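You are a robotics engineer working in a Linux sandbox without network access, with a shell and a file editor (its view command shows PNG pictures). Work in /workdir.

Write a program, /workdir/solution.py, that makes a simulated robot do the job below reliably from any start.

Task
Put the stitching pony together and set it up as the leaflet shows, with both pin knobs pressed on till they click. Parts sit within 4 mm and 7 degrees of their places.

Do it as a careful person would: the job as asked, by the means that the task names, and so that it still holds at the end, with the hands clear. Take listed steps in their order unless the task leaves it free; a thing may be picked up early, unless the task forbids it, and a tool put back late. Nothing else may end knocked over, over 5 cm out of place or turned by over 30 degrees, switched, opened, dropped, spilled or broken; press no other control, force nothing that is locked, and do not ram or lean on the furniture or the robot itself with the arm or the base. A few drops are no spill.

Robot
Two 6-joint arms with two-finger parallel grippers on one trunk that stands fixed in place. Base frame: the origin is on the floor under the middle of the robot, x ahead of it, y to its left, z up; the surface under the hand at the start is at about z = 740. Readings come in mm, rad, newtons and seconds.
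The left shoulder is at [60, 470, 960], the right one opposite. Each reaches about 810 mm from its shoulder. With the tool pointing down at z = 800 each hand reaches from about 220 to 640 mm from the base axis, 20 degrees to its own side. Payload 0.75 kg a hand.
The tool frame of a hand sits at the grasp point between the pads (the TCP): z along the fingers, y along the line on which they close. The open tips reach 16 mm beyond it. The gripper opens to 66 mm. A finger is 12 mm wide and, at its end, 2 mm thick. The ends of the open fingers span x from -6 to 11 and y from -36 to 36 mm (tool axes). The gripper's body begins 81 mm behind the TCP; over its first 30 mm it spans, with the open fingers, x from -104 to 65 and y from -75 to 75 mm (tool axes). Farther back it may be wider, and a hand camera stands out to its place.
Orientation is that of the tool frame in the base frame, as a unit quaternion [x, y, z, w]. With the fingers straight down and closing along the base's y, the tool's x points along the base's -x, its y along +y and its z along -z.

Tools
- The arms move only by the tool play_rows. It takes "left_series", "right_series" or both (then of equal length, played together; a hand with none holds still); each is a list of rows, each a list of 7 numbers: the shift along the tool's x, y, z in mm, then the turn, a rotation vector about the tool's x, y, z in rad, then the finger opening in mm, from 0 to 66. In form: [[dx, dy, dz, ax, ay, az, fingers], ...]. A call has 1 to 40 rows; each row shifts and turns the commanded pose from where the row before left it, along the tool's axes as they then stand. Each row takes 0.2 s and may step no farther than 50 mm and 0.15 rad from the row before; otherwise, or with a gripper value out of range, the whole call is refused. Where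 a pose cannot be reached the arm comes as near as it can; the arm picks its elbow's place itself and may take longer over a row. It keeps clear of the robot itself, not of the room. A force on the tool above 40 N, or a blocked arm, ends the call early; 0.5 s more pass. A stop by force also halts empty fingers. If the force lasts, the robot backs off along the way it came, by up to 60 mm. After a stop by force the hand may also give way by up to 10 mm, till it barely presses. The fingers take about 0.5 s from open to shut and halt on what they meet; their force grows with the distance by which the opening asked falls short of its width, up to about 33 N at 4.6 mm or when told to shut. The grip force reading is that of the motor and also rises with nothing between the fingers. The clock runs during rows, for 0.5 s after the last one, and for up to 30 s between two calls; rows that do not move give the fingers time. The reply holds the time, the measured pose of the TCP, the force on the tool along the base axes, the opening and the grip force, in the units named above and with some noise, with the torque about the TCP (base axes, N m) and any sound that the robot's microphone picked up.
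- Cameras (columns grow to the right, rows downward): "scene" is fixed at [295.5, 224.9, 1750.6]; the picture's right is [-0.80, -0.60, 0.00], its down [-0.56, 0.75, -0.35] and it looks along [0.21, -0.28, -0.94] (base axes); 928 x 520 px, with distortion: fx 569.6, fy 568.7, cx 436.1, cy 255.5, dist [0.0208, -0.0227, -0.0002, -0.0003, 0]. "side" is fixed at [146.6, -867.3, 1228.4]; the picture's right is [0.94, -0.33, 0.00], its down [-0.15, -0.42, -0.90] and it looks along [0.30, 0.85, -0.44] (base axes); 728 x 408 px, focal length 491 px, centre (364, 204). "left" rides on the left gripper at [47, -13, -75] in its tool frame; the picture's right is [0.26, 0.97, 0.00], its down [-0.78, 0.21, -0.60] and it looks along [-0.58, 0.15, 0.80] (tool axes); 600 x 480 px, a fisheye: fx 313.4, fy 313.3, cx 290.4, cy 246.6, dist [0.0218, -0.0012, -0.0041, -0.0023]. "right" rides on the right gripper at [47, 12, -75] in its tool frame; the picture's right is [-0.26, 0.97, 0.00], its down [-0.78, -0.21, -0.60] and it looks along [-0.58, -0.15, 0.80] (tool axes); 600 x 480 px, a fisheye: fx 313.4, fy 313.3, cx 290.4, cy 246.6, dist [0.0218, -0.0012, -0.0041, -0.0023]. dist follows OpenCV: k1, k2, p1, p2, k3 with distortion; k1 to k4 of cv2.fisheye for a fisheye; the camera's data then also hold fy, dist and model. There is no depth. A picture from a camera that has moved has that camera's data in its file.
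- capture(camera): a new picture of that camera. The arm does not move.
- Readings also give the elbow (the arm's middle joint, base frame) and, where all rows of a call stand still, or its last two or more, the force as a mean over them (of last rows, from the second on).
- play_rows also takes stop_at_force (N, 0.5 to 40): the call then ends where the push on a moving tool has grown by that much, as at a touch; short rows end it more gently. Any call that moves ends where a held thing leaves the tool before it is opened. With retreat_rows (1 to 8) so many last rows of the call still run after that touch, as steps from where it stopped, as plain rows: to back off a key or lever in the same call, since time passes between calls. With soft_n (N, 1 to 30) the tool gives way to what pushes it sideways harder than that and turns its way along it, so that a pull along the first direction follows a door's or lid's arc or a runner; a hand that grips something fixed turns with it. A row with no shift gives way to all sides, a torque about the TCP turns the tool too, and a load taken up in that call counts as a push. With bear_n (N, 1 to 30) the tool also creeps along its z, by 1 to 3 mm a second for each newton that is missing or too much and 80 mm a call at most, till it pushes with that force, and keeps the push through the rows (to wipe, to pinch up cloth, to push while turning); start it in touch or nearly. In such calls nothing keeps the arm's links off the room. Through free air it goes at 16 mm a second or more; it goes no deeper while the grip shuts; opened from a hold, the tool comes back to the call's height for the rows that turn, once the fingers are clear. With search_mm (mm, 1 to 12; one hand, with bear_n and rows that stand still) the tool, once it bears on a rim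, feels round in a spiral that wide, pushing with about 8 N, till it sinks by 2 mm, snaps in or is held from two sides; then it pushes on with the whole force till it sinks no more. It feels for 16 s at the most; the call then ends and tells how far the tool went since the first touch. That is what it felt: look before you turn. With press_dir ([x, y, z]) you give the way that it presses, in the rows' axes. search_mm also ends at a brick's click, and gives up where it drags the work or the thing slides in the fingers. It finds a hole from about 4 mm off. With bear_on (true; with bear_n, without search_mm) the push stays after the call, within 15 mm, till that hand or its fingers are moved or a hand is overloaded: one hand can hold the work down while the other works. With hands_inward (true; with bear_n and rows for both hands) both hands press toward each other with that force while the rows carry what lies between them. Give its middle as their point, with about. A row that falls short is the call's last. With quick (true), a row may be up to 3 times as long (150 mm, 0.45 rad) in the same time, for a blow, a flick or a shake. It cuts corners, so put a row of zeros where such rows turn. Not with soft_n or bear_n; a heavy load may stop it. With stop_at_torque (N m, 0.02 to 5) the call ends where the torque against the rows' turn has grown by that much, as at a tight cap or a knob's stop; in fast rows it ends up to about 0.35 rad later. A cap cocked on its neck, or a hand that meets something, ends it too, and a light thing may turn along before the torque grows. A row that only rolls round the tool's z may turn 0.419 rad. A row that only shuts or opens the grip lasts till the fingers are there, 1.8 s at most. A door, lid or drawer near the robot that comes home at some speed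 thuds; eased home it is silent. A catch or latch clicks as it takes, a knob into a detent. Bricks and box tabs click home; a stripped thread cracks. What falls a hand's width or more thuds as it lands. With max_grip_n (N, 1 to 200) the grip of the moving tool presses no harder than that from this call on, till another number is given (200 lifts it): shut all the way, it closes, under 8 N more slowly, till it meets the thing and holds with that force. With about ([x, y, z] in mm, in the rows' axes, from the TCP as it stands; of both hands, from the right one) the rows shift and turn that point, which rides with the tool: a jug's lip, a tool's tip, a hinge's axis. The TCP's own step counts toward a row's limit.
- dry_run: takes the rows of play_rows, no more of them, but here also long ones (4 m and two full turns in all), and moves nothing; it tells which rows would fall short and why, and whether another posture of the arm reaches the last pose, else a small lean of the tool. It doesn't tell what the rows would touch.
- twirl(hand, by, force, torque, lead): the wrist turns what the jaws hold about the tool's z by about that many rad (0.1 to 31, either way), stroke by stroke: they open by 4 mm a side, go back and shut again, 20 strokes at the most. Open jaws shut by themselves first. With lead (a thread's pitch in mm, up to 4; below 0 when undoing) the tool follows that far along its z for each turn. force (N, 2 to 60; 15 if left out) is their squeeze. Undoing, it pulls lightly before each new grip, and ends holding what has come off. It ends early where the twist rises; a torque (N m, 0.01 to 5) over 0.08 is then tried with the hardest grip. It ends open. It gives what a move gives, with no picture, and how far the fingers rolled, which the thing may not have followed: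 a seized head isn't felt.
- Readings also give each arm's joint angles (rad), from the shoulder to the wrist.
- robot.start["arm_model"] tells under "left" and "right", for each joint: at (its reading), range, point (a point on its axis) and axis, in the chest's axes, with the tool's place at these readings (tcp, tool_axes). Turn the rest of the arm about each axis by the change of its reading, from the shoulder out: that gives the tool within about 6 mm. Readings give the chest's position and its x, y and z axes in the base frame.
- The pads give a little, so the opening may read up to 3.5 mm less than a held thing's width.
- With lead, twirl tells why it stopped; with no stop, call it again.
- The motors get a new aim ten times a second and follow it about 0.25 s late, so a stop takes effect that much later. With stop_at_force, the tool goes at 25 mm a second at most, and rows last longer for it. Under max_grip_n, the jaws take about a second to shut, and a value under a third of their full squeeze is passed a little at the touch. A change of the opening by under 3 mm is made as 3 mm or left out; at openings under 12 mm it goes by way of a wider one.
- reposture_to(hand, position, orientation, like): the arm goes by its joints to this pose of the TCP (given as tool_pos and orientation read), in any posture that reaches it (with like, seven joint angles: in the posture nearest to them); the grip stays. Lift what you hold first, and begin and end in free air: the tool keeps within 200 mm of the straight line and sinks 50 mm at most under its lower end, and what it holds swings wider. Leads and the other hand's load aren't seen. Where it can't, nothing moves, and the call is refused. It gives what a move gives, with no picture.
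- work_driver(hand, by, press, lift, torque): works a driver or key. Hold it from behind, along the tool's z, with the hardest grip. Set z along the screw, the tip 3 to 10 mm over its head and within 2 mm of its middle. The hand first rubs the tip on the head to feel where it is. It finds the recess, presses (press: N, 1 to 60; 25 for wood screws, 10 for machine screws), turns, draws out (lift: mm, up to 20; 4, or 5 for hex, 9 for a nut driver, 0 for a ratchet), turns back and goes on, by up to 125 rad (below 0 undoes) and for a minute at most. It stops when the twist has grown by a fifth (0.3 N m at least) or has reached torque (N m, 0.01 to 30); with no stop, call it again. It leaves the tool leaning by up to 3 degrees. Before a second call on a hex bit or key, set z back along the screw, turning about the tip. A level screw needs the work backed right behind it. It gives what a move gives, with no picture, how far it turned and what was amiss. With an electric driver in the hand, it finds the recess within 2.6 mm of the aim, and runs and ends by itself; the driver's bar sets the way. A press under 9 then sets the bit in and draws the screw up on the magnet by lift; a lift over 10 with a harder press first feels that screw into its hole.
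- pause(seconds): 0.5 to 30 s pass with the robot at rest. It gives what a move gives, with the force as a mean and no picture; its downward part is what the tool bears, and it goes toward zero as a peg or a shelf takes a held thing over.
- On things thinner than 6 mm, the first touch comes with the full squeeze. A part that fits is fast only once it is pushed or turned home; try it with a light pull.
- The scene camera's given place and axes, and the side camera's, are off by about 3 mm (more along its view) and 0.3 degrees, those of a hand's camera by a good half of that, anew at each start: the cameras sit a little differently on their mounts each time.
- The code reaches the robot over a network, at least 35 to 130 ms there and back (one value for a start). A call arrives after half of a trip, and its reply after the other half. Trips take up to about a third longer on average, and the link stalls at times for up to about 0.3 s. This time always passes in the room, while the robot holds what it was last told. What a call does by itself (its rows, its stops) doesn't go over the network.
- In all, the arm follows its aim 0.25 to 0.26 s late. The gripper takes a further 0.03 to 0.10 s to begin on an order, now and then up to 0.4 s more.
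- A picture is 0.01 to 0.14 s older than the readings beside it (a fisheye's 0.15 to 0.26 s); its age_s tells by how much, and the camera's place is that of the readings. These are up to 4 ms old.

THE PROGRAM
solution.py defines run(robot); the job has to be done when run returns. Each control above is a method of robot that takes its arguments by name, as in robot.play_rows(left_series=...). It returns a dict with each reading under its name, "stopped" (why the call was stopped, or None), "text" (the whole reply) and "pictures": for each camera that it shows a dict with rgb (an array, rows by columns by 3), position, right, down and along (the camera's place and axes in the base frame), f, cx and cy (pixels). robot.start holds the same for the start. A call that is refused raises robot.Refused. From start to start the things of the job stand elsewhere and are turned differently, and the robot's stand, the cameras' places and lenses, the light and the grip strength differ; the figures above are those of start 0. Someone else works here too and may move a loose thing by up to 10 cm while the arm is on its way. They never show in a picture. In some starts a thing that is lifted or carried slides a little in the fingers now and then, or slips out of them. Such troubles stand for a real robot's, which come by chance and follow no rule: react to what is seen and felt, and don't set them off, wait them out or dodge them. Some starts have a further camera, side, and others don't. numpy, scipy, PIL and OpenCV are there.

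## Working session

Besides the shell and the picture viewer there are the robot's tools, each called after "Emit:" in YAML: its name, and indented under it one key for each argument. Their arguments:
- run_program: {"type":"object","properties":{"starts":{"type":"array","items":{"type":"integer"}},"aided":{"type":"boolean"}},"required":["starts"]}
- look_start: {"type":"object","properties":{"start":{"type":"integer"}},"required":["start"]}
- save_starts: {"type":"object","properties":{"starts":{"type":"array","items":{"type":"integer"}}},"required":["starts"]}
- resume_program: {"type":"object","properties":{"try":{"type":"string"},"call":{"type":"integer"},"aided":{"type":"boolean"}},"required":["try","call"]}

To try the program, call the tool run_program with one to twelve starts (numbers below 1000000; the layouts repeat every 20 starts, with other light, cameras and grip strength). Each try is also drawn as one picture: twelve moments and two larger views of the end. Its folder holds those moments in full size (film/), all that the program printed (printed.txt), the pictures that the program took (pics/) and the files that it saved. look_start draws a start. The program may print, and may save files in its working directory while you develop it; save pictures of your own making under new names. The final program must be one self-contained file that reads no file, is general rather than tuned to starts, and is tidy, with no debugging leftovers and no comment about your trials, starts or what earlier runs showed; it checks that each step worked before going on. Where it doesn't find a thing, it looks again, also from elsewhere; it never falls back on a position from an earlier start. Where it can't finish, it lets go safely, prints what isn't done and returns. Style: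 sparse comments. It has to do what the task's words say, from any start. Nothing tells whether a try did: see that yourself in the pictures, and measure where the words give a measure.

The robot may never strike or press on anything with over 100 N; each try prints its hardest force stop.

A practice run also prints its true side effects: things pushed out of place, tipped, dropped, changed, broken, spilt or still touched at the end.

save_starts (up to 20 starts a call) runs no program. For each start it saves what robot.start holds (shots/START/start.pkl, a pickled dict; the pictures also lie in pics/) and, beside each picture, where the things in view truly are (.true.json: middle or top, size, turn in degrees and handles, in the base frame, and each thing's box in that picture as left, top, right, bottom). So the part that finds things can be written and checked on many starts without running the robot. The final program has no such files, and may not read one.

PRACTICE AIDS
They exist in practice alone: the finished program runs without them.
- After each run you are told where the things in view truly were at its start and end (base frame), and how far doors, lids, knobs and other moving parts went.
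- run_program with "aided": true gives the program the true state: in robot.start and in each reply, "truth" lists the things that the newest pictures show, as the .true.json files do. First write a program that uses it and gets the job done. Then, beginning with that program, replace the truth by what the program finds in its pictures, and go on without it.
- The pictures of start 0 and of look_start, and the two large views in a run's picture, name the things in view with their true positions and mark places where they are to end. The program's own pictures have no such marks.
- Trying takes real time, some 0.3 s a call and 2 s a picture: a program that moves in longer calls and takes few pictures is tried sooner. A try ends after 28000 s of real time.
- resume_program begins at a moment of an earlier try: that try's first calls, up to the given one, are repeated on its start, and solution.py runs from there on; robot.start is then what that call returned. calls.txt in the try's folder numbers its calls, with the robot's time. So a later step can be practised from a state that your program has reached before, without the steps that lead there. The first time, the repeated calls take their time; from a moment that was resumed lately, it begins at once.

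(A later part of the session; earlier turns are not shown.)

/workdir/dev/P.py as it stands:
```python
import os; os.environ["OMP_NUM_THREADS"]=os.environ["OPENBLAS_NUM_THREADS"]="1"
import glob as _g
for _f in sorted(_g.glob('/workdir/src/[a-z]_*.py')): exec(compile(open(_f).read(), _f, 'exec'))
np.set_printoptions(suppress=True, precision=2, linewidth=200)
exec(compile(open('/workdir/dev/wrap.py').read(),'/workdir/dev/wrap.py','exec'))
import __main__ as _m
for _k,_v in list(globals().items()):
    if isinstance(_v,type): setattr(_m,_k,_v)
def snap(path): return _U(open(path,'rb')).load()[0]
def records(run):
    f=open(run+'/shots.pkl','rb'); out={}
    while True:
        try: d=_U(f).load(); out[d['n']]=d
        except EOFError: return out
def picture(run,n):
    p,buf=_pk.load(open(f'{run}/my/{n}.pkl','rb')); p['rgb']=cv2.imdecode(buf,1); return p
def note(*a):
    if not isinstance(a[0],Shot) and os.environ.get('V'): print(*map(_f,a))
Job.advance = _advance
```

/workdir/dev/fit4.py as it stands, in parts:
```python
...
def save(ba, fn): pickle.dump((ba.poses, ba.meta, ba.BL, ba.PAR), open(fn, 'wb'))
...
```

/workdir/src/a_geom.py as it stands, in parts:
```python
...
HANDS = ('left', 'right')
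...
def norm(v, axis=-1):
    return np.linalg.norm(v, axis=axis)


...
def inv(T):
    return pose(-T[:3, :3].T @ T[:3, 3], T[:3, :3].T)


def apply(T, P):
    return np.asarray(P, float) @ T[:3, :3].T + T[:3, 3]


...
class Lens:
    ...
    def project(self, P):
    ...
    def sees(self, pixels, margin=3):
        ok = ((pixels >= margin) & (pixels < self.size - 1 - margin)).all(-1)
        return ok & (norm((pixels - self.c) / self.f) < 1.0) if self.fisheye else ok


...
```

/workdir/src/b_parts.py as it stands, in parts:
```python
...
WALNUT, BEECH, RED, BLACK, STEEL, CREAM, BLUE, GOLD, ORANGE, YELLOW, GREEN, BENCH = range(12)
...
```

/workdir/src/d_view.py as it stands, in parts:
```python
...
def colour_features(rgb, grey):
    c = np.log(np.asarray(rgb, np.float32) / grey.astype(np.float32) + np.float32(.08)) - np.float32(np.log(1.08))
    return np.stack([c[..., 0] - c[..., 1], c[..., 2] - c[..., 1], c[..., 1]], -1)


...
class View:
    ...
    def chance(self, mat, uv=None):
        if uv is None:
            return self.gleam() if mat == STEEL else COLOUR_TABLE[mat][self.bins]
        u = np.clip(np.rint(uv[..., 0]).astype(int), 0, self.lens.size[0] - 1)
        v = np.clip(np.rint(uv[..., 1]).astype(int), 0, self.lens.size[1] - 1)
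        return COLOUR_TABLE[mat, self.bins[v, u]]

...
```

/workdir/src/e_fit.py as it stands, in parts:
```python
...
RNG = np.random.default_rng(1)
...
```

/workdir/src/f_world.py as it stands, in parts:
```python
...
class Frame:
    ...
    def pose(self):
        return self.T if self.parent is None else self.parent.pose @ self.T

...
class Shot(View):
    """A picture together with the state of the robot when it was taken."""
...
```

View /workdir/v/a.png

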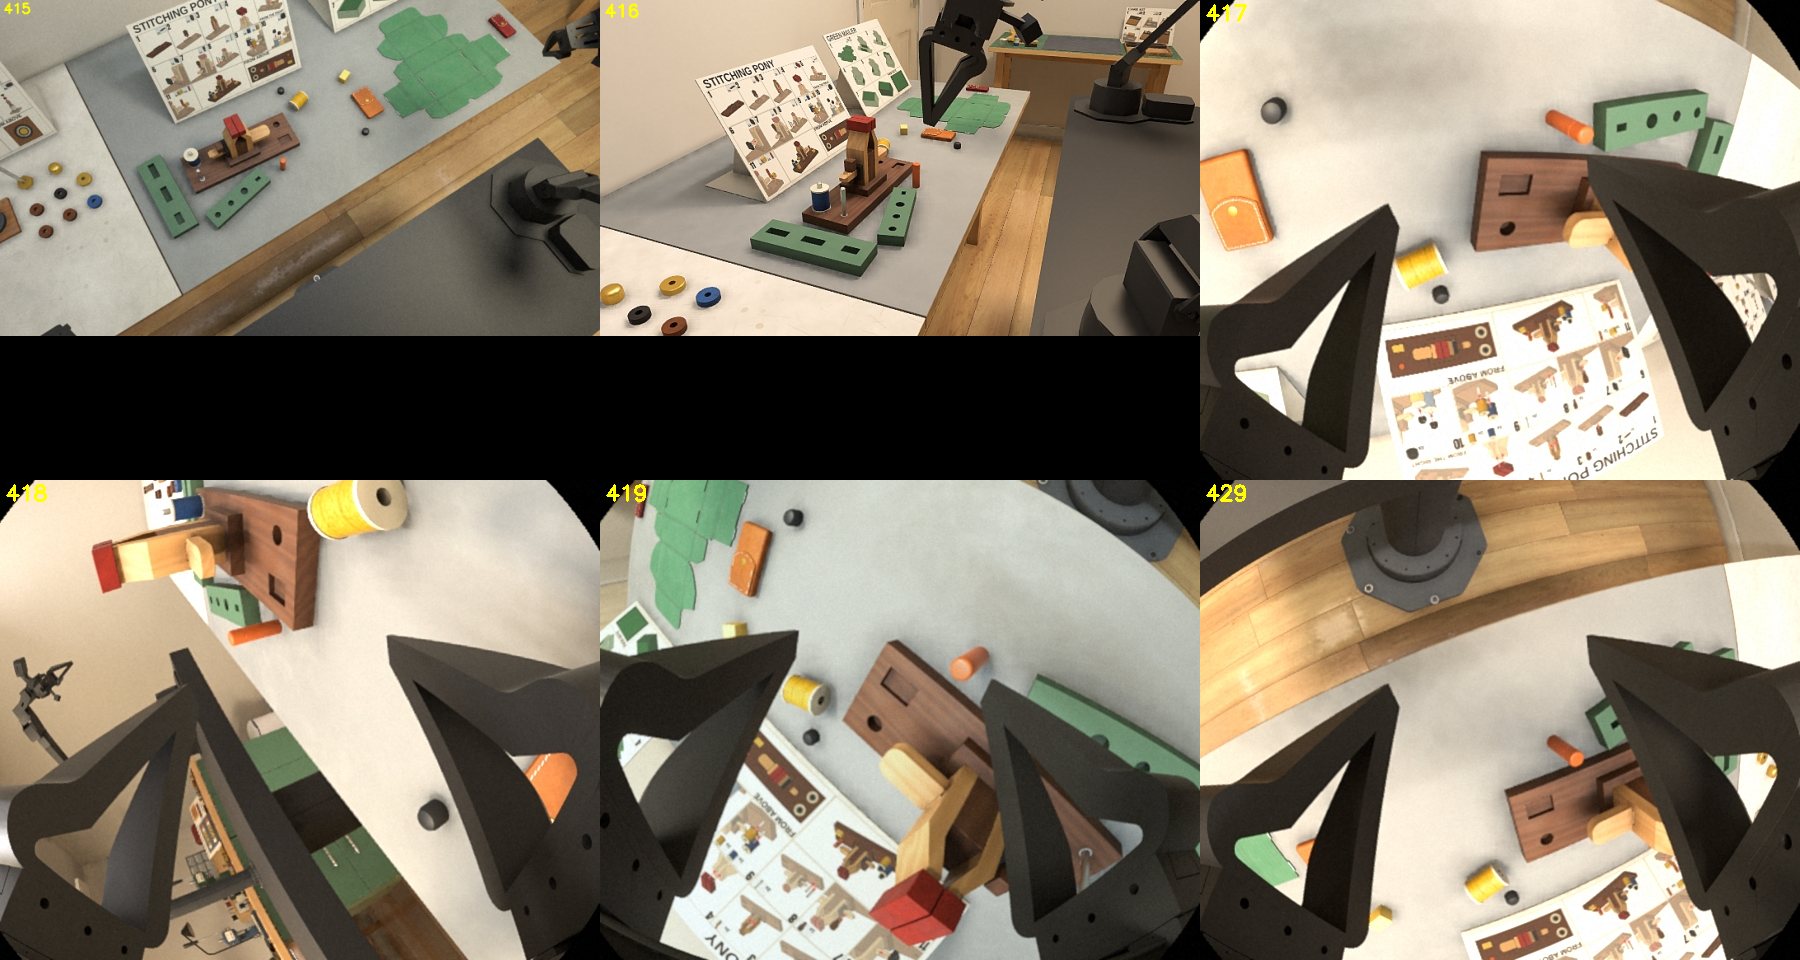

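```bash
cd /workdir/dev; cat > t53.py <<'EOF'
from sv import *
run=glob.glob('/workdir/runs/056_start217')[0]; R=records(run); job=snap(f'{run}/snap1513.pkl'); W=job.scene
names='WALNUT BEECH RED BLACK STEEL CREAM BLUE GOLD ORANGE YELLOW GREEN BENCH'.split()
allf=[]
for n in (415,416,417,418,419,421,429,430,431,432,433):
    p=picture(run,n); name=R[n]['name'] if n in R else ('scene' if p['rgb'].shape[1]>800 else 'side' if p['rgb'].shape[1]>700 else ('left' if 420<=n<=427 else 'right'))
    s=Shot(W,name,p)
    if n in R: s.pose=R[n]['pose']
    elif name in HANDS: s.pose=s.nominal
    c=s.lens.project(apply(inv(s.pose),np.array([[637,-152,759.]])))[0]
    d=norm(s.pose[:3,3]-[637,-152,759]); r=int(60*s.lens.f[0]/d)
    u,v=c.astype(int)
    if not s.lens.sees(c[None])[0]: print(n,'out'); continue
    F=colour_features(s.image,s.grey)[max(v-r,0):v+r,max(u-r,0):u+r]
    m=(F[...,1]<-.6)&(F[...,0]<.4)
    m=cv2.erode(np.uint8(m),np.ones((3,3),np.uint8))>0
    if m.sum()<5: print(n,'none'); continue
    f=F[m]; ch=[s.chance(k)[max(v-r,0):v+r,max(u-r,0):u+r][m].mean() for k in (GOLD,YELLOW,ORANGE,BEECH)]
    print(n,name,m.sum(),f.mean(0),f.std(0),np.percentile(f[:,2],[5,50,95]),np.array(ch))
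    allf.append(f[RNG.integers(len(f),size=300)])
f=np.vstack(allf); np.save('/tmp/gold_lying.npy',f)
m=f.mean(0); d=f-m
a=np.polyfit(d[:,2],d[:,0],1)[0]; r=d[:,0]-a*d[:,2]
X=np.c_[d[:,2],d[:,0]]; co=np.linalg.lstsq(X,d[:,1],rcond=None)[0]
print(m,a,r.std(),co,(d[:,1]-X@co).std(),d[:,2].std())
EOF
python3 t53.py
```

```text
415 scene 232 [ 0.23 -1.06  0.00] [0.02 0.15 0.07] [-0.13  0.02  0.09] [0.39 0.40 0.00 0.00]
416 side 28 [ 0.19 -0.92 -0.00] [0.01 0.07 0.15] [-0.36  0.03  0.08] [0.04 0.84 0.00 0.00]
417 right 681 [ 0.14 -1.02 -0.12] [0.10 0.17 0.18] [-0.49 -0.07  0.08] [0.37 0.09 0.00 0.00]
418 right 1856 [ 0.02 -0.90  0.00] [0.05 0.10 0.06] [-0.10  0.01  0.07] [0.01 0.06 0.00 0.00]
419 left 493 [ 0.15 -0.85 -0.04] [0.05 0.16 0.10] [-0.27 -0.00  0.05] [0.21 0.72 0.00 0.00]
421 side 28 [ 0.19 -0.92 -0.00] [0.02 0.07 0.15] [-0.35  0.04  0.09] [0.05 0.85 0.00 0.00]
429 right 338 [ 0.13 -0.98 -0.09] [0.10 0.17 0.17] [-0.42 -0.04  0.10] [0.34 0.11 0.00 0.00]
430 none
431 right 891 [ 0.19 -1.01 -0.10] [0.05 0.21 0.10] [-0.32 -0.08  0.04] [0.37 0.39 0.00 0.00]
432 right 492 [ 0.11 -1.01 -0.06] [0.08 0.17 0.12] [-0.34 -0.02  0.06] [0.20 0.09 0.00 0.00]
433 right 284 [ 0.21 -1.01 -0.22] [0.07 0.17 0.22] [-0.66 -0.17  0.05] [0.58 0.34 0.00 0.00]
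[ 0.16 -0.97 -0.07] -0.30067253011759926 0.06915534131684097 [ 0.10 -1.17] 0.12690143 0.1617799
```

```bash
cd /workdir; grep -n -B12 -A12 -E "TEXT.*(force|40)" runs/056_start177/log.txt | cut -c1-230 | head -80; grep -l -E "FOUND (blue|gold) reel" runs/*/log.txt | xargs grep -E "FOUND (blue|gold) reel" | cut -c1-160
```

```text
44-44/19   settle 0 [0.5 0.0 2.8] 0.34 [-0.4 -4.8 2.0 4.6 1.5 1.4]
45-45/19   settle 1 [0.8 0.0 2.8] 0.36 [-0.4 -3.4 -0.7 4.2 3.3 2.4]
46-46/19   settle 2 [1.5 0.2 2.5] 0.27 [1.2 -1.6 -3.8 1.2 2.4 4.9]
47-47/19   settle 3 [1.7 -0.1 2.1] 0.39 [2.7 -2.7 -0.4 0.9 -5.5 5.7]
48-49/20     look left base (True 0.00 0.89 214 0.66) [-0.0 0.0 -0.0 -0.0 -0.0 -0.0]
49-50/20   gripped 31.20 30.50
50-51/21     look left base (True 0.95 0.82 213 0.26) [-0.1 -0.1 -0.0 -0.1 0.0 0.1]
51-52/21   DRAGGED [1.5 10.7 -0.3] [7.3 -6.8 -9.6]
52-53/21   DRAGGED [1.3 0.9 -0.6] [-8.0 9.2 1.6]
53-55/22     look left base (True 0.95 0.81 213 1.56) [0.1 0.8 0.2 1.1 -0.2 0.3]
54-55/22   lifted 31.20 [-1.8 -0.1 -0.6 0.2 0.6 0.4]
55-55/22 == advance cpu 62.28 t 146.10
56:57/22   TEXT stopped in row 1 (left hand): the force on the tool passed its limit at 40 N (the readings are from after the stop); the commanded pose is now the measured one (stops so far: 1, the hardest at 40 N)
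57:58/22   TEXT None (stops so far: 1, the hardest at 40 N)
58:59/22   TEXT None (stops so far: 1, the hardest at 40 N)
59-59/22 TROUBLE stopped in row 1 (left hand): the force on the tool passed its limit at 40 N (the readings are from after the stop); the commanded pose is now the measured one
60:60/22   TEXT None (stops so far: 1, the hardest at 40 N)
61-60/22 == advance cpu 62.34 t 151.50
62:61/22   TEXT None (stops so far: 1, the hardest at 40 N)
63-63/24   BASE [0.1 1.0 2.5 1.1 1.6 4.3 3.1 0.5 0.3 0.0 0.1 0.0 0.8 0.8 0.3 1.6]
64-63/24   VET spacer [738.8 363.3 781.0] inf inf
65-63/24   FRAIL spacer False inf
66-63/24 STAGE jaw (left left) 9.89 [525.8 456.4 747.9]
67-63/24   way left 1 24 3 1
68:64/24   TEXT None (stops so far: 1, the hardest at 40 N)
69-64/24 travel left miss [-3.1 -5.7 24.3 -7.7 -8.8 7.5]
70-65/25     look left base (True 0.00 0.95 69 1.33) [0.1 -0.1 0.2 -0.0 0.1 0.0]
71-65/25     look left jaw (True 0.00 0.88 182 0.98) [0.7 -0.1 -0.1 0.0 -0.1 -0.2]
72-65/25   way left 1 24 1 1
73:66/25   TEXT None (stops so far: 1, the hardest at 40 N)
74-66/25 travel left miss [0.8 -3.5 -4.3 -6.4 9.8 7.1]
75-67/26     look left base None [0.0 0.0 0.0 0.0 0.0 0.0]
76-67/26     look left jaw (True 0.00 0.85 162 0.68) [0.1 0.1 0.0 0.0 -0.1 -0.0]
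77:68/26   TEXT None (stops so far: 1, the hardest at 40 N)
78:69/26   TEXT None (stops so far: 1, the hardest at 40 N)
79-70/27     look left jaw (True 0.00 0.86 159 0.37) [0.0 -0.0 0.0 -0.0 -0.0 0.0]
80-70/27   settle 0 [-1.3 1.7 -1.3] 0.39 [2.9 2.0 0.0 2.2 5.3 -0.9]
81:71/27   TEXT None (stops so far: 1, the hardest at 40 N)
82-71/27   settle 1 [0.2 -0.1 5.4] 0.39 [-0.4 -10.0 0.5 1.3 3.9 -0.4]
83:72/27   TEXT None (stops so far: 1, the hardest at 40 N)
84-72/27   settle 2 [-0.4 -0.4 -0.3] 0.12 [-0.5 -0.4 2.2 -0.9 -0.7 2.7]
85:73/27   TEXT None (stops so far: 1, the hardest at 40 N)
86-73/27   settle 0 [-2.4 -1.0 -3.5] 0.87 [-0.6 8.8 -3.4 -0.8 10.2 -1.0]
87:74/27   TEXT None (stops so far: 1, the hardest at 40 N)
88-74/27   settle 1 [0.7 -2.2 0.7] 0.51 [-2.2 -1.7 3.8 -7.9 -6.0 6.1]
89:75/27   TEXT None (stops so far: 1, the hardest at 40 N)
90-75/27   settle 2 [0.7 0.1 -3.4] 0.17 [-0.0 10.9 -9.6 0.6 1.4 2.4]
91:76/27   TEXT None (stops so far: 1, the hardest at 40 N)
92-76/27   settle 3 [0.8 0.4 1.9] 0.40 [0.2 2.0 -11.4 3.3 8.5 0.3]
93:77/27   TEXT None (stops so far: 1, the hardest at 40 N)
94-78/28     look left jaw (True 0.00 0.83 145 0.48) [-0.0 -0.0 0.0 -0.0 -0.0 0.0]
95:79/28   TEXT None (stops so far: 1, the hardest at 40 N)
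96-79/28   gripped 43.10 43.80
97-80/29     look left jaw (True 2.01 0.88 132 0.39) [-0.1 -0.4 -0.0 -0.3 -0.1 -0.1]
98:81/29   TEXT None (stops so far: 1, the hardest at 40 N)
99-81/29   draw -2.27
100:82/29   TEXT None (stops so far: 1, the hardest at 40 N)
101-82/29   draw -1.25
102:83/29   TEXT None (stops so far: 1, the hardest at 40 N)
103-84/30     look left jaw (True 2.01 0.89 133 0.43) [-0.1 0.2 0.1 0.1 0.1 0.1]
104-84/30   lifted 43.10 [0.8 0.0 -1.7 0.2 -0.2 0.1]
105-84/30 == advance cpu 71.40 t 184.60
106-84/30   deliver jaw relay [525.8 456.4 747.9] [-1.0 0.0 0.1]
107-84/30   way left 1 24 1 1
108:85/30   TEXT None (stops so far: 1, the hardest at 40 N)
109-85/30 travel left miss [-0.8 3.6 1.5 -9.5 2.8 1.6]
110-86/31     look left base None [0.0 0.0 0.0 0.0 0.0 0.0]
111-86/31     look left jaw (True 2.00 0.83 131 0.72) [0.1 0.2 0.2 0.1 -0.0 -0.1]
112-86/31   way left 1 24 1 1
113:87/31   TEXT None (stops so far: 1, the hardest at 40 N)
114-87/31 travel left miss [-0.0 6.4 3.3 -6.0 4.4 -2.0]
115-88/32     look left base None [0.0 0.0 0.0 0.0 0.0 0.0]
116-88/32     look left jaw (True 2.00 0.86 131 0.29) [0.0 0.0 0.1 0.0 -0.0 -0.0]
117:89/32   TEXT None (stops so far: 1, the hardest at 40 N)
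118:90/32   TEXT None (stops so far: 1, the hardest at 40 N)
119-90/32   feed 1.58 [-1.4 -1.3 0.2] [-2.4 -1.2 1.8]
120:91/32   TEXT None (stops so far: 1, the hardest at 40 N)
121-91/32   feed -1.42 [-0.5 -0.9 1.0] [-4.4 -1.6 5.9]
122:92/32   TEXT None (stops so far: 1, the hardest at 40 N)
123-92/32   feed -4.42 [0.5 -0.9 3.3] [-7.8 -2.4 13.3]
runs/020_start28/log.txt:2023/631 FOUND gold reel False 0.13 [476.0 118.2 788.8] [-0.0 -0.0 1.0]
runs/020_start28/log.txt:2061/651 FOUND gold reel True 0.94 [394.1 158.3 759.1] [0.0 1.0 -0.0]
runs/020_start28/log.txt:2170/694 FOUND gold reel True 0.83 [389.3 152.9 759.0] [0.3 -1.0 0.0]
runs/023_start0/log.txt:1039/349 FOUND blue reel True 0.79 [427.0 11.5 764.5] [-0.0 0.0 -1.0]
runs/023_start2/log.txt:779/270 FOUND gold reel True 0.70 [322.7 -5.7 764.5] [0.0 -0.0 1.0]
runs/029_start24/log.txt:978/304 FOUND blue reel True 0.77 [323.2 -97.9 764.5] [0.0 -0.0 1.0]
runs/029_start27/log.txt:1054/326 FOUND blue reel True 0.78 [455.9 97.4 764.5] [-0.0 0.0 1.0]
runs/029_start27/log.txt:1129/351 FOUND blue reel True 0.86 [516.1 89.0 759.1] [-0.9 0.4 0.0]
runs/031_start1002/log.txt:286/105 FOUND gold reel True 0.65 [457.4 -167.8 759.0] [0.5 0.9 0.0]
runs/031_start1002/log.txt:422/149 FOUND blue reel True 0.89 [401.6 -84.3 759.0] [-0.9 -0.3 0.0]
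runs/032_start38/log.txt:2073/685 FOUND blue reel True 0.63 [311.5 -49.0 764.5] [-0.0 -0.0 1.0]
runs/034_start58/log.txt:747/220 FOUND blue reel True 0.79 [407.3 -48.0 764.5] [0.0 -0.0 1.0]
runs/042_start97/log.txt:82/31 FOUND blue reel True 0.79 [600.4 -140.4 764.5] [-0.0 -0.0 1.0]
runs/043_start102/log.txt:942/277 FOUND blue reel True 0.87 [406.7 -188.4 758.9] [-0.5 0.8 0.0]
runs/045_start121/log.txt:812/242 FOUND gold reel True 0.73 [603.4 -288.1 764.5] [-0.0 -0.0 1.0]
runs/051_start139/log.txt:923/265 FOUND blue reel True 0.81 [381.8 -94.0 764.5] [-0.0 0.0 1.0]
runs/056_start217/log.txt:1471/433 FOUND gold reel False 0.00 [518.9 -82.3 901.7] [-0.4 -0.8 0.5]
runs/056_start217/log.txt:1513/452 FOUND gold reel False 0.02 [518.9 -82.3 901.7] [-0.4 -0.8 0.5]
runs/056_start217/log.txt:1557/473 FOUND gold reel False 0.02 [518.9 -82.3 901.7] [-0.4 -0.8 0.5]
runs/056_start217/log.txt:1601/494 FOUND gold reel False 0.02 [518.9 -82.3 901.7] [-0.4 -0.8 0.5]
```

```bash
cd /workdir; sed -n 20,62p runs/056_start177/log.txt | cut -c1-200; sed -n 48,60p runs/056_start177/calls.txt | cut -c1-400
```

```text
21/8 travel right miss [2.9 4.3 -0.3 0.2 -6.5 5.3]
22/9   way right 1 24 1 1
23/9 travel right miss [-1.2 -5.9 5.8 1.9 -4.3 -1.9]
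24/10   way right 1 24 1 1
25/10 travel right miss [-2.4 -1.6 2.9 -2.9 1.9 -3.1]
26/11   way right 1 24 1 1
27/11 travel right miss [-5.8 0.4 -1.9 2.6 -0.0 -3.1]
28/12   way right 1 24 1 1
29/12 travel right miss [-1.6 -2.6 2.4 -0.3 -2.5 -3.3]
30/13   way right 1 24 1 1
31/13 travel right miss [1.8 6.1 -5.0 -3.0 -0.4 6.6]
32/14   way right 1 24 1 1
33/14 travel right miss [-9.0 -3.0 0.3 6.8 0.4 -8.9]
34/14 == advance cpu 29.61 t 67.60
36/16   BASE [0.1 0.8 2.1 1.1 1.5 20.0 2.8 0.5 0.3 0.0 0.1 0.0 0.8 0.8 0.7 1.7]
36/16 DRAG [-14.1 -14.1 0.0] -8.00 [0.1 1.0 2.7 1.1 1.7 2.1 3.2 0.5 0.3 0.0 0.1 0.0 0.8 0.8 0.3 1.6]
36/16   way left 1 24 1 1
37/16 travel left miss [-2.3 -7.8 14.1 2.1 -5.9 -1.3]
38/17     look left base (True 0.00 0.89 604 0.50) [0.0 -0.0 0.0 -0.0 0.0 0.0]
38/17   way left 1 24 2 1
39/17 travel left miss [2.6 0.9 -0.2 3.9 -4.0 -0.6]
40/18     look left base (True 0.00 0.84 401 1.17) [0.0 0.0 -0.0 0.0 -0.0 -0.0]
43/19     look left base (True 0.00 0.84 351 0.47) [-0.0 0.0 -0.0 0.0 -0.0 -0.0]
43/19   settle 0 [-1.4 0.8 2.2] 0.39 [0.3 -13.2 20.5 9.6 -10.6 -8.5]
44/19   settle 0 [0.5 0.0 2.8] 0.34 [-0.4 -4.8 2.0 4.6 1.5 1.4]
45/19   settle 1 [0.8 0.0 2.8] 0.36 [-0.4 -3.4 -0.7 4.2 3.3 2.4]
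46/19   settle 2 [1.5 0.2 2.5] 0.27 [1.2 -1.6 -3.8 1.2 2.4 4.9]
47/19   settle 3 [1.7 -0.1 2.1] 0.39 [2.7 -2.7 -0.4 0.9 -5.5 5.7]
49/20     look left base (True 0.00 0.89 214 0.66) [-0.0 0.0 -0.0 -0.0 -0.0 -0.0]
50/20   gripped 31.20 30.50
51/21     look left base (True 0.95 0.82 213 0.26) [-0.1 -0.1 -0.0 -0.1 0.0 0.1]
52/21   DRAGGED [1.5 10.7 -0.3] [7.3 -6.8 -9.6]
53/21   DRAGGED [1.3 0.9 -0.6] [-8.0 9.2 1.6]
55/22     look left base (True 0.95 0.81 213 1.56) [0.1 0.8 0.2 1.1 -0.2 0.3]
55/22   lifted 31.20 [-1.8 -0.1 -0.6 0.2 0.6 0.4]
55/22 == advance cpu 62.28 t 146.10
57/22   TEXT stopped in row 1 (left hand): the force on the tool passed its limit at 40 N (the readings are from after the stop); the commanded pose is now the measured one (stops so far: 1, the harde
58/22   TEXT None (stops so far: 1, the hardest at 40 N)
59/22   TEXT None (stops so far: 1, the hardest at 40 N)
59/22 TROUBLE stopped in row 1 (left hand): the force on the tool passed its limit at 40 N (the readings are from after the stop); the commanded pose is now the measured one
60/22   TEXT None (stops so far: 1, the hardest at 40 N)
60/22 == advance cpu 62.34 t 151.50
61/22   TEXT None (stops so far: 1, the hardest at 40 N)
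48 140.3 s pause
49 140.4 s capture
50 141.7 s play_rows
51 141.7 s capture
52 143.4 s play_rows
53 145.0 s play_rows
54 146.1 s pause
55 146.2 s capture
56 147.1 s play_rows
57 147.9 s play_rows
58 148.7 s reposture_to
59 149.5 s reposture_to
60 151.5 s play_rows
```

```bash
cd /workdir; cat src/l_handle.py
```

```text
# ---------------------------------------------------------------- handling the parts

def foremost(thing, way):
    """The middle of the end of a thing that points along way."""
    own, P = way @ thing.pose[:3, :3], thing.shape.skin
    reach = P @ (own.round() if np.abs(own).max() > .97 else own)
    return apply(thing.pose, P[reach > reach.max() - 1.2].mean(0))


def has_moved(thing, T, shift=4., turn=6.):
    distance, turned = thing.kind.apart(T, thing.T)
    return distance > shift or turned > turn * DEG


class Worker(Watcher):
    def fetch(self, thing, hop):
        """Picks a thing up, unless a close look shows that it needs another plan."""
        arm, planned = self.arms[hop.hand], thing.T
        grasp = inv(thing.pose) @ hop.start.T @ hop.grasp

        def tool(back):
            return thing.pose @ grasp @ pose(-EZ * back)
        if not self.confirm(thing, arm, near=arm.posture(tool(BACK_OFF))) or has_moved(thing, planned, 3, 4):
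            return
        self.spread(arm, hop.opening)
        thing.shunned.append(grasp)
        self.reach(arm, tool(BACK_OFF))
        shot = self.shoot(arm.hand)
        self.scene.try_reversed(shot, thing)
        if thing not in self.look(arm.hand, [self.scene.base, thing], shot) and self.scene.presence(shot, thing) < .4:
            thing.lose()
        if not thing.found or has_moved(thing, planned, 6, 8):
            del thing.shunned[-1:]
            return
        arm.glide(tool(22))
        self.look(arm.hand, [thing])
        arm.settle(tool(20), within=1.5, axis=arm.tool[:3, 2], tries=4)
        arm.glide(tool(0))
        arm.settle(tool(0), within=1.2, tries=3)
        self.look(arm.hand, [thing])
        self.take_hold(arm, thing, hop)
        self.look(arm.hand, [thing])
        if thing is self.scene.base:
            self.drag(arm, hop.end.T @ inv(hop.start.T) @ arm.tool)
        elif not self.draw(arm, hop.start.way) and hop.start.seat:
            return self.lodge(arm, hop.start, [arm.hand])
        self.look(arm.hand, [thing])
        note('  lifted', arm.limb.width, between(grasp, inv(thing.T)) * np.repeat([1, 1 / DEG], 3))

    def take_hold(self, arm, thing, hop):
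        """Shuts the fingers on a thing, which lines up between them."""
        arm.grip(0.)
        note('  gripped', arm.limb.width, hop.width)
        if abs(arm.limb.width + 1 - hop.width) > 4.5:
            raise Trouble('missed the %s' % thing.kind.name)
        arm.held, arm.hold, arm.goal, thing.searches, thing.doubted = thing, arm.limb.width, hop.end, 0, False
        self.clicked = False
        middle, axis = apply(hop.grasp, PAD), hop.grasp[:3, 1]
        across = arm.tool[:3, 1] @ thing.pose[:3, :3]
        spin_to = np.arctan2(across[1], across[0]) - np.arctan2(axis[1], axis[0]) if thing.kind.turned else 0
        thing.attach(arm.limb.tool, pose(R=rz(spin_to)))
        thing.loosen(spread_of(thing.T, (.8, 3, .8), (4, 2, 4), middle))
        R = turn_onto(thing.T[:3, :3] @ axis, EY) @ thing.T[:3, :3]
        X = pose(apply(thing.T, middle) * [1, 0, 1] - R @ middle, R)
        self.scene.correct(thing, arm.limb.tool, X, np.linalg.inv(spread_of(X, (1e3, .3, 1e3), (1, 1e3, 1), middle)))

    def drag(self, arm, goal):
        """Slides the held thing over the table, taking some of its weight, and aims beyond by what friction keeps back."""
        aim = shifted(goal, 7 * EZ)
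        for _ in range(3):
            arm.glide(aim, 6, still=1)
            miss = arm.miss(goal, TIP) * [1, 1, 0]
            note('  DRAGGED', arm.miss(goal, TIP), arm.force)
            if norm(miss) < 4:
                break
            aim = shifted(aim, -unit(miss) * min(.7 * norm(miss), 12))

    def draw(self, arm, shift):
        """Draws the held thing free; False, and back where it was, if it sticks."""
        start = arm.tool
        for T in (shifted(start, unit(shift) * min(14, norm(shift))), shifted(start, shift)):
            arm.glide(T, 6, still=1)
            note('  draw', arm.miss(T, TIP) @ unit(shift))
            if arm.miss(T, TIP) @ unit(shift) < -6:
                arm.glide(start, 4)
                return False
        return True

    def deliver(self, arm):
        """Takes what a hand holds to its goal or, if it can't, to a free place."""
        thing, goal = arm.held, arm.goal
        if thing is self.scene.base:
            return self.leave(arm, arm.hold + 6)
        station = goal and goal.held_as(inv(thing.T), arm.hold, arm.hand) or self.refuge(arm)
        note('  deliver', thing.kind.name, 'seat' if station.seat else 'relay', station.T[:3, 3], station.T[2, :3])
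        thing.attach(thing.parent, inv(station.twin(HANDS.index(arm.hand), 0)))
        arm.goal, grip = None, thing.T
        for extra in (30, 0):
            T = station.poised(extra, arm.limb, thing.T, arm.hold)
            if not extra:
                self.reach(arm, T)
            elif slack(arm.posture(T)) < 0 or station.room.arm_gap(arm.limb, arm.posture(T)[None], arm.hold, 8)[0] < 5:
                continue
            else:
                self.go(arm, arm.posture(T))
            self.look(arm.hand, [self.scene.base, thing])
            if has_moved(thing, grip, 5, 6):
                arm.goal = goal
                return
        self.insert(arm, station) if station.seat else self.set_down(arm, station)
        if goal and not arm.held:
            del thing.shunned[-1:]

    def refuge(self, arm):
        """A station at which the held thing can be left: at rest or, failing that, as it hangs under the hand."""
        thing, room = arm.held, Room(self.scene, [arm.held])
        grasp, hanging = Grasps([inv(thing.T)], [arm.hold], [0.]), pose(R=rot(EY * np.pi)) @ thing.T
        depth = max(apply(thing.T, thing.shape.hull)[:, 2].max(), TIP[2] + 4)
        for rests in (thing.kind.rests, [shifted(hanging, EZ * depth)]):
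            Ts, charges = free_places(self.scene, thing.kind, room, np.array(rests))
            charges += np.maximum(norm((Ts[:, :3, 3] - arm.limb.origin)[:, :2]) - 540, 0) / 15
            charges += norm(Ts[:, :3, 3] - thing.middle) / 150 + 10 * (thing.kind.turned & (np.abs(Ts[:, 2, 2]) < .99))
            places = (Station(self.scene, thing.kind, Ts[k], room, grasps=grasp) for k in np.argsort(charges)[:1200])
            for place in itertools.chain(rack_stations(self.scene, thing.kind, room), places):
                station = place.held_as(grasp.T[0], arm.hold, arm.hand)
                if station and station.cost.min() < 4 + 3 * RNG.exponential():
                    return station
        raise Trouble('no place to put the %s down' % thing.kind.name)

    def feed(self, arm, tool, point, out, end, force=0.):
        """Moves the tool in to the end, pressing up to a force where it is held back; gives how far out it stays."""
        def left():
            return arm.miss(tool(0), point) @ out
        push = 3
        for s in np.r_[np.arange(left() - 3, end + 1, -3), end]:
            if left() > s:
                arm.glide(tool(s), 3)
                note('  feed', s, arm.miss(tool(s), point), arm.force)
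            while left() > s + 3.2 and push <= force and not self.clicked:
                arm.press(tool(left()), point, -out * push)
                note('    push', push, arm.miss(tool(s), point), arm.force)
                push += 3 * (left() > s + 3.2)
            if left() > s + 3.2 or self.clicked:
                break
        return left()

    def let_go(self, arm, least):
        """Opens the fingers, as far as there is room, and draws them back."""
        thing, room = arm.held, self.room(arm)
        openings = np.linspace(least, np.clip(OPEN, least, least + 18 * (thing is not self.scene.base)), 5)
        Q = np.array([arm.posture(arm.tool @ pose(-EZ * back)) for back in (0, BACK_OFF / 2, BACK_OFF)])
        gap = np.array([room.arm_gap(arm.limb, Q, opening, 6).min() for opening in openings])
        arm.follow(np.array([arm.q]))
        arm.held = None
        thing.attach(thing.seat and self.scene.base)
        arm.grip(openings[np.minimum.accumulate(gap) > gap[0] - .5][-1])
        arm.glide(arm.tool @ pose(-EZ * BACK_OFF), still=1)

    def set_down(self, arm, station):
        thing = arm.held

        def tool(s):
            return shifted(station.T, EZ * s) @ inv(thing.T)
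        self.clicked = False
        arm.glide(tool(5))
        point = apply(inv(arm.tool), foremost(thing, -EZ))
        self.feed(arm, tool, point, EZ, -8)
        note('  down', between(station.T, thing.pose) * np.repeat([1, 1 / DEG], 3))
        self.leave(arm, station.opening[0])

    def leave(self, arm, opening):
        """Lets go of a thing on the table, and sees how it has come to rest."""
        thing = arm.held
        self.let_go(arm, opening)
        rest = resting(thing.kind, thing.pose, 30, 30)
        thing.put(thing.pose if rest is None else rest, None, 2.5, 3)
        if thing not in self.look(arm.hand, [thing]):
            self.confirm(thing, arm)

    def insert(self, arm, station):
        """Feeds the held part into its seat under the eyes of both hands, and lets it go there."""
        thing, seat, other = arm.held, station.seat, self.other(arm)
        things, out = self.beside(seat) + [thing], seat.outward

        def tool(s):
            return shifted(seat.place(s), offset) @ inv(thing.T)

        def look():
            self.watch(cameras, things)
            return seat.gauge(thing.pose)
        offset, grip, left, self.clicked = np.zeros(3), thing.T, np.inf, False
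        P = apply(thing.pose, thing.shape.skin)
        lead = P[P @ out < (P @ out).min() + 25]
        lead = lead[::1 + len(lead) // 16]
        sweep = [solid for T in (tool(seat.travel), tool(station.short), tool(station.short) @ pose(-EZ * BACK_OFF))
                 for solid in arm.limb.solids(q=arm.posture(T))]
        sight = unit(lead.mean(0) - arm.limb.camera.pose[:3, 3])
        helped = self.peer(other, np.vstack([lead, lead - 14 * out]), things, sweep, across=sight)
        cameras = [other.hand, arm.hand] if helped else [arm.hand]
        look()
        if seat.kind is WASHER and self.push(other, seat.host, sweep):
            cameras = [arm.hand]
        try:
            for attempt in range(6):
                offset = unit(np.cross(out, RNG.normal(size=3))) * min(max(attempt - 1, 0), 2)
                if left < seat.travel - 3.5 and not self.draw(arm, out * (seat.travel + 6 - left)):
                    break
                arm.glide(tool(seat.travel + 6), 4)
                if attempt:
                    self.scene.try_reversed(self.shoot(cameras[0]), thing)
                    cameras.reverse()
                if has_moved(thing, grip, 8, 9):
                    arm.goal = station
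                    return self.ease(other)
                look()
                note('  doubt', np.sqrt(np.diag(thing.doubt(seat.guide))) * np.repeat([1, 1 / DEG], 3))
                point = apply(inv(arm.tool), foremost(thing, -out))
                arm.settle(tool(seat.travel + 2.5), point, .7, out)
                left = self.feed(arm, tool, point, out, seat.deep - 3.5, 0 if seat.upright else seat.force)
                if left > seat.deep and seat.upright and not self.clicked:
                    arm.feel(-out)
                    miss = arm.miss(tool(0), point)
                    left, offset = miss @ out, offset + miss - out * (miss @ out)
                    note('  FELT', thing.kind.name, left, offset)
                if left < seat.travel - 3.5 and not self.clicked:
                    self.feed(arm, tool, point, out, station.short or -6, seat.force)
                self.jolt(seat)
                left, aside, _ = look()
                note('  gauge', left, aside, _ / DEG)
                if self.clicked or left < seat.deep and aside < (8 if left < 3 else 5):
                    break
            else:
                raise Trouble('the %s does not go in' % thing.kind.name)
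            if not seat.clicked:
                self.press_on(arm, seat, tool(0), point, out)
                look()
        except Trouble:
            if not self.clicked and (not arm.holds() or self.draw(arm, tool(seat.travel + 10)[:3, 3] - arm.tool[:3, 3])):
                raise
        self.lodge(arm, station, cameras)

    def beside(self, seat):
        """The things that bear on a seat."""
        filled = [other for other in self.seats if other.thing and other is not seat]
        return [seat.holder] + [other.thing for other in filled if seat.host and seat.host in (other, other.host)]

    def jolt(self, seat):
        """Allows for the things round a seat having given way to a push."""
        for thing in self.beside(seat)[1:]:
            thing.loosen(spread_of(thing.T, .3 + 2 * np.abs(thing.seat.out * [1, 1, 0]), .6, thing.shape.middle))

    def lodge(self, arm, station, cameras):
        """Lets go of a part in its seat, and sees how it sits."""
        thing, seat = arm.held, station.seat
        drop = abs(seat.gauge(thing.pose)[0] * seat.out[2])
        if seat.holder is self.scene.base:
            seat.thing, thing.seat, seat.clicked = thing, seat, seat.clicked or self.clicked
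        self.let_go(arm, min(arm.hold + 1 + 2 * station.spare, OPEN))
        self.ease(self.other(arm))
        thing.forget(spread_of(thing.T, 1.2 + .6 * drop * np.abs(seat.out), 2, thing.shape.middle))
        seen = self.watch(cameras, self.beside(seat) + [thing])
        note('  SEATED', thing.kind.name, thing in seen, np.array(seat.gauge(thing.pose)) * [1, 1, 1 / DEG], between(seat.T, thing.T) * np.repeat([1, 1 / DEG], 3))
        if thing not in seen:
            self.confirm(thing)

    def press_on(self, arm, seat, T, point, out):
        """Presses ever harder until the catch clicks."""
        for force in range(6, 36, 4):
            if not self.clicked:
                arm.press(T, point, -out * force)
                note('  press', force, arm.miss(T, point), arm.force)
        seat.clicked = self.clicked
        arm.press(arm.tool, point, -out)

    def touch(self, arm, thing, T, way, opening, gap):
        """Brings the fingers to a gap short of a thing; gives the pose in which they meet it."""
        touch = inv(thing.pose) @ T
        self.clicked = False
        self.spread(arm, opening)
        self.reach(arm, shifted(T, -gap * way))
        self.look(arm.hand, [self.scene.base, thing])
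        if norm(apply(thing.pose @ touch, TIP) - apply(T, TIP)) > 14:
            raise Trouble('the %s is not where it was' % thing.kind.name)
        return thing.pose @ touch

    def touching(self, arm, seat, keep_off=()):
        thing, out = seat.thing, seat.outward
        room, left = Room(self.scene, [thing], keep_off), max(seat.gauge(thing.pose)[0], 0)
        return touches(thing, room, arm.limb, foremost(thing, out), -out, seat.straddle, left)

    def push(self, arm, seat, keep_off=()):
        """Pushes a part home with the fingertips, and keeps them there; False if they can't get at it."""
        thing, out = seat.thing, seat.outward
        T, cost = self.touching(arm, seat, self.other(arm).limb.solids() + list(keep_off))
        note('  SHOVE', thing.kind.name, arm.hand, seat.gauge(thing.pose)[0], cost)
        if np.isinf(cost):
            return False
        T = self.touch(arm, thing, T, -out, seat.straddle, 16)
        point, left = tip_corner(-out @ T[:3, :3]), max(seat.gauge(thing.pose)[0], 0)

        def tool(s):
            return shifted(T, out * (s - left))
        arm.settle(tool(left + 5), point, 1., out)
        arm.pushing = seat
        force = min(seat.force + 6 * seat.mends * seat.upright, 30)
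        went = np.clip(left - self.feed(arm, tool, point, out, -8, force), 0, left)
        if not seat.clicked:
            self.press_on(arm, seat, tool(0), point, out)
        for moved in [thing] + [other.thing for other in self.seats if other.host is seat and other.thing]:
            moved.T = shifted(moved.T, -seat.out * went)
            moved.loosen(spread_of(moved.T, 1 + (1.5 + went / 5) * np.abs(seat.out), 1.5, moved.shape.middle))
        return True

    def ease(self, arm):
        """Takes the fingertips off the part on which they push."""
        seat, arm.pushing = arm.pushing, None
        if seat:
            arm.glide(shifted(arm.tool, seat.outward * 20), still=1)
            self.jolt(seat)
            self.look(arm.hand, self.beside(seat) + [seat.thing])
            note('  SHOVED', seat.kind.name, np.array(seat.gauge(seat.thing.pose)) * [1, 1, 1 / DEG])

    def shove(self, seat):
        """Pushes a part home; for the washer, the other hand holds the draw bar in."""
        bar = seat.kind is WASHER and seat.host
        self.park()
        arm = min(self.arms.values(), key=lambda arm: min(self.touching(arm, seat)[1], 99) + (
            bar and min(self.touching(self.other(arm), bar)[1], 30)))
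        if bar and not self.push(self.other(arm), bar) and self.push(arm, bar):
            self.ease(arm)
        if not self.push(arm, seat):
            raise Trouble('no way to push the %s home' % seat.kind.name)
        self.ease(arm)
        self.ease(self.other(arm))

    def nudge(self, arm, thing, T, shift, end):
        """Pushes or hooks a thing over the table with the side of the fingertips."""
        self.park(self.other(arm))
        T = self.touch(arm, thing, T, unit(shift), NUDGE_OPENING, 7)
        arm.settle(shifted(T, -7 * unit(shift)), within=1.5, tries=2)
        arm.glide(shifted(T, shift), 5, still=1)
        note('  nudge', arm.miss(shifted(T, shift), TIP), arm.force)
        arm.glide(shifted(arm.tool, EZ * 30 - 5 * unit(shift)), still=1)
        thing.put(end, None, 6, 8)
        thing.searches, thing.shunned, thing.nudged = 0, [], thing.nudged + 1
        self.confirm(thing, arm)
        note('  NUDGED', thing.found, thing.middle - apply(end, thing.shape.middle), thing.kind.apart(end, thing.pose)[1] / DEG)

    def recover(self):
        """Takes stock after a trouble, and draws the empty hands back."""
        for arm in self.arms.values():
            self.ease(arm)
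            if arm.held and not arm.holds():
                arm.held.lose()
                arm.held = arm.goal = None
            if not arm.held and np.abs(arm.q - PARK[arm.hand]).max() > .1:
                if arm.limb.width > arm.opening + 4:
                    arm.grip(min(arm.limb.width + 10, OPEN))
                Ts = [arm.tool] + [shifted(arm.tool, 45 * unit(EZ * up - arm.tool[:3, 2])) for up in (0, 1, 9)]
                Q = arm.posture(np.array(Ts))
                gap = self.room(arm).arm_gap(arm.limb, Q, arm.limb.width, 30)
                k = np.argmax(gap - 100 * (slack(Q) < -.04) - [5, 0, 3, 6])
                if k:
                    arm.glide(Ts[k], still=1)
```

```bash
cd /workdir; cat src/h_arm.py; cat dev/t10.py; cat dev/ed.py
```

```text
# ---------------------------------------------------------------- moving the arms

class Trouble(Exception):
    """A step did not go as planned."""


def softness(q):
    """How far gravity draws each joint from its aim, and how far friction lets it trail."""
    _, fore, tool = links(q)
    outward = np.stack([np.cos(q[..., 0]), np.sin(q[..., 0]), 0 * q[..., 0]], -1)
    elbow, arm, hand = ((v * outward).sum(-1) for v in (fore[..., :3, 3], fore[..., :3, 2], tool[..., :3, 2]))
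    shoulder_load, elbow_load = .0012 * elbow + .195 * arm + .035 * hand, .195 * arm + .035 * hand
    roll_load = .2 * np.cross(tool[..., :3, 2], fore[..., :3, 2])[..., 2]
    pitch_load = .2 * (fore[..., :3, :3] @ spin(2, q[..., 3]) @ spin(1, q[..., 4]))[..., 2, 0] * -1
    none = 0 * elbow
    sag = np.stack([none, 48 * shoulder_load, 40 * elbow_load, 50 * roll_load, 27 * pitch_load + 1.5, none], -1)
    drag = np.abs(np.stack([none, 25 * shoulder_load, 20 * elbow_load, none, none, none], -1)) + [2.2, 4, 4, 3, 3.3, 2.8]
    return sag / 1000, drag / 1000


class Arm:
    def __init__(self, rig, hand):
        self.rig, self.hand, self.limb = rig, hand, rig.scene.limbs[hand]
        self.sign = np.array([-1, 1, 1, -1, 1, -1]) if hand == 'left' else np.ones(6)
        self.opening, self.told, self.aim, self.held, self.hold, self.goal = OPEN, OPEN, None, None, 0., None
        self.pushing, self.way, self.learnt = None, np.zeros(6), np.zeros((2, 6))

    @property
    def q(self):
        return self.limb.joints.q

    @property
    def tool(self):
        return self.limb.tool.pose

    def read(self, reply):
        """The angle readings are coarse; the tool's position reading sharpens them."""
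        q = np.delete(reply[self.hand + '_joint angles'], 2) * self.sign
        T = pose(reply[self.hand + '_tool_pos'] - self.limb.origin,
                 Rotation.from_quat(reply[self.hand + '_orientation']).as_matrix())
        weight = np.repeat([1 / .05, 1 / .0008], 3)
        A = tool_jacobian(q) * weight[:, None]
        q = q + np.linalg.solve(A.T @ A + np.eye(6) / .0006 ** 2, A.T @ (between(links(q)[2], T) * weight))
        self.limb.read(q, reply[self.hand + '_gripper_width'])
        self.force = np.array(reply[self.hand + '_contact_force'])

    def holds(self):
        return self.held and self.limb.width > self.hold * .6 - 1

    def lag(self, q, way):
        sag, drag = softness(q)
        return sag - way * drag + (1 - way) / 2 * self.learnt[0] + (1 + way) / 2 * self.learnt[1]

    def learn(self, moved, rate):
        miss = self.q - self.aim - self.lag(self.q, self.way)
        for row, side in zip(self.learnt, (self.way < -.9, self.way > .9)):
            row[:] = np.clip(row + rate * miss * (moved & side), -.01, .01)

    def synchronise(self):
        """Makes the commanded pose a known one again."""
        self.aim, self.way = self.q - self.lag(self.q, 0.), np.zeros(6)
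        T = links(self.aim)[2]
        try:
            self.rig.take(self.rig.robot.reposture_to(
                hand=self.hand, position=(T[:3, 3] + self.limb.origin).tolist(),
                orientation=Rotation.from_matrix(T[:3, :3]).as_quat().tolist(),
                like=np.insert(self.aim * self.sign, 2, 0).tolist()))
        except self.rig.robot.Refused:
            pass

    def play(self, aims, still=0):
        """One row for each of the aims, or more where they lie far apart."""
        fine = [self.aim] * (1 + (self.opening != self.told))
        self.told = self.opening
        for aim in aims:
            d = between(*links([fine[-1], aim])[2])
            fine += list(np.linspace(fine[-1], aim, int(max(norm(d[:3]) / 46, norm(d[3:]) / .14)) + 2)[1:])
        fine += fine[-1:] * still
        for first in range(0, len(fine) - 1, 40):
            Ts = links(fine[first:first + 41])[2]
            rows = [[*between(A, B).tolist(), float(self.opening)] for A, B in zip(Ts, Ts[1:])]
            reply = self.rig.take(self.rig.robot.play_rows(**{self.hand + '_series': rows}))
            self.aim, self.rig.stirred = fine[first:first + 41][-1], still < 2
            if reply['stopped'] or 'out of reach' in reply['text']:
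                self.rig.synchronise()
                raise Trouble(reply['stopped'] or 'the %s arm was held back' % self.hand)

    def grip(self, opening):
        self.opening = opening
        self.play([], 1)
        self.rig.stirred = False

    def follow(self, postures, still=0):
        """Passes through the postures, aiming beyond each by what gravity and friction will take."""
        ways = []
        for step in np.diff([self.q, *postures], axis=0):
            self.way = np.clip(self.way + step / .002, -1, 1)
            ways.append(self.way)
        self.play(postures - self.lag(np.array(postures), np.array(ways)), still)

    def travel(self, corners, pace=1., still=2):
        """Along straight lines in joint space, easing in and out."""
        corners = np.array([self.q, *corners])
        fine = np.vstack([np.linspace(a, b, 30, endpoint=False) for a, b in zip(corners, corners[1:])] + [corners[-1]])
        Ts = links(fine)[2]
        turn = np.arccos(np.clip(((Ts[1:, :3, :3] * Ts[:-1, :3, :3]).sum((1, 2)) - 1) / 2, -1, 1))
        effort = np.max([norm(np.diff(Ts[:, :3, 3], axis=0)) / 42, turn / .13, np.abs(np.diff(fine, axis=0)).max(1) / .2], 0)
        way = np.r_[0, np.cumsum(effort + 1e-9)] / pace
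        count = int(np.ceil(way[-1] + 1.6))
        speed = np.minimum(np.minimum(np.arange(1, count + 1), np.arange(count, 0, -1) - .4) / 1.8, 1)
        marks = np.cumsum(speed) / speed.sum() * way[-1]
        self.follow(np.array([np.interp(marks, way, column) for column in fine.T]).T, still)
        self.learn(np.abs(corners[-1] - corners[-2]) > .03, .3)
        note('travel', self.hand, 'miss', (self.q - corners[-1]) * 1000)

    def posture(self, T):
        """The joints for a tool pose, by way of what the pictures have told about the arm as it stands."""
        return self.limb.posture(T @ inv(self.limb.tool.T))

    def glide(self, T, stride=8., still=0):
        """Moves the tool along a straight line."""
        d = between(self.tool, T)
        count = int(max(norm(d[:3]), 150 * norm(d[3:])) / stride) + 1
        postures = np.array([self.posture(blend(self.tool, T, (k + 1) / count)) for k in range(count)])
        if slack(postures).min() < -.06 or np.abs(np.diff([self.q, *postures], axis=0)).max() > .5:
            raise Trouble('the %s arm does not reach' % self.hand)
        self.follow(postures, still)

    def press(self, T, point, force):
        """Leans with a force on what a point of the tool touches when the tool is at T."""
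        q, f = self.posture(T), T[:3, :3].T @ force
        torque = tool_jacobian(q).T @ np.r_[f, np.cross(point, f)]
        self.way = np.clip(torque / 500, -1, 1)
        self.play(np.linspace(self.aim, q - self.lag(q, self.way) + COMPLIANCE * torque, 4)[1:], 1)

    def feel(self, way):
        """Feels round for the hole on whose rim the held part bears."""
        ahead = between(*links([self.q, self.posture(shifted(self.tool, 5 * way))])[2])[:3]
        self.rig.take(self.rig.robot.play_rows(**{self.hand + '_series': [[0.] * 6 + [float(self.opening)]] * 4},
                                               bear_n=2, search_mm=4, press_dir=unit(ahead).tolist()))
        self.rig.synchronise()
        if not self.holds():
            raise Trouble('the part has slipped out')

    def miss(self, T, point):
        """How far a point of the tool is from where it would be at T."""
        return apply(self.tool, point) - apply(T, point)

    def settle(self, T, point=TIP, within=.6, axis=None, tries=6):
        """Edges the tool to T until a point of it is there; along the axis, less care is needed."""
        for k in range(tries + 1):
            miss = self.miss(T, point)
            if axis is not None:
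                miss = miss - .6 * axis * (axis @ miss)
            note('  settle', k, self.miss(T, point), angle(inv(T) @ self.tool) / DEG, (self.q - self.posture(T)) * 1000)
            if k == tries or norm(miss) < within + .06 * k and angle(inv(T) @ self.tool) < 1.2 * DEG:
                return norm(miss)
            q = self.posture(T)
            gap = q - self.q
            move = np.abs(gap) > np.where(gap * self.way > 0, .0005, [.0008, .0008, .001, .004, .002, .008])
            self.way = np.where(move, np.sign(gap), self.way)
            self.play([np.where(move, q - self.lag(q, self.way), self.aim)])
            self.learn(move, .6)


class Rig:
    """The robot, with the estimate of the scene that its readings and pictures feed."""

    def __init__(self, robot):
        self.robot, start = robot, robot.start
        chest = np.round(start['chest position'])
        self.scene = Scene({hand: chest + start['arm_model'][hand]['point'][1] for hand in HANDS})
        self.arms = {hand: Arm(self, hand) for hand in HANDS}
        self.fixed_cameras = [name for name in start['pictures'] if name not in HANDS]
        self.clicked, self.stirred = False, False
        self.take(start)

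    def take(self, reply):
        for arm in self.arms.values():
            arm.read(reply)
        return self.listen(reply)

    def synchronise(self):
        """A stop changes the commanded poses of both arms."""
        for arm in self.arms.values():
            arm.synchronise()

    def listen(self, reply):
        self.clicked |= bool(re.search('heard:.*(snap|click)', reply.get('text') or ''))
        return reply

    def shoot(self, name):
        if self.stirred:
            self.stirred = False
            self.take(self.robot.pause(seconds=.5))
        return Shot(self.scene, name, self.listen(self.robot.capture(camera=name))['pictures'][name])

    def other(self, arm):
        return self.arms[HANDS[arm.hand == HANDS[0]]]
from t4 import *
side=sys.argv[1]=='1'
for s in map(int,sys.argv[2:]):
    t=time.time(); W,S=shots(s); S=S[:14]
    if not side: del S[1]
    ok=W.calibrate(S); t1=time.time()-t; W.chart(S)
    bad=[f'{th.kind.name} {err(s,W,th.kind,th.pose):.0f} m{th.merit:.2f}' for th in W.parts if not th.found or err(s,W,th.kind,th.pose)>3.5 and th.kind not in (KNOB,PIN)]
    pin=min(err(s,W,PIN,th.pose) for th in W.parts[-2:])
    print(s,ok,round(t1),round(time.time()-t),''.join(str(int(th.merit*10)) for th in W.things[:17]),len(W.things)-19,round(pin),bad,flush=True)
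    if side: pickle.dump(dict(things=[(t.kind.name,t.pose) for t in W.things],edge=W.edge,clutter=W.clutter,unsafe=W.unsafe,limbs={h:(l.shoulder.T,l.joints.zeros,l.camera.T) for h,l in W.limbs.items()}),open(f'w{s}.pkl','wb'))
def sub(f,a,b,n=1):
    f='/workdir/src/'+f if not f.startswith('/') else f
    s=open(f).read(); assert s.count(a)>=1,(f,a); assert n==0 or s.count(a)==1,('many',f,a); open(f,'w').write(s.replace(a,b))
def cut(f,a,b,new):
    f='/workdir/src/'+f
    s=open(f).read(); i=s.index(a); j=s.index(b,i+1) if b else len(s); open(f,'w').write(s[:i]+new+s[j:])
```

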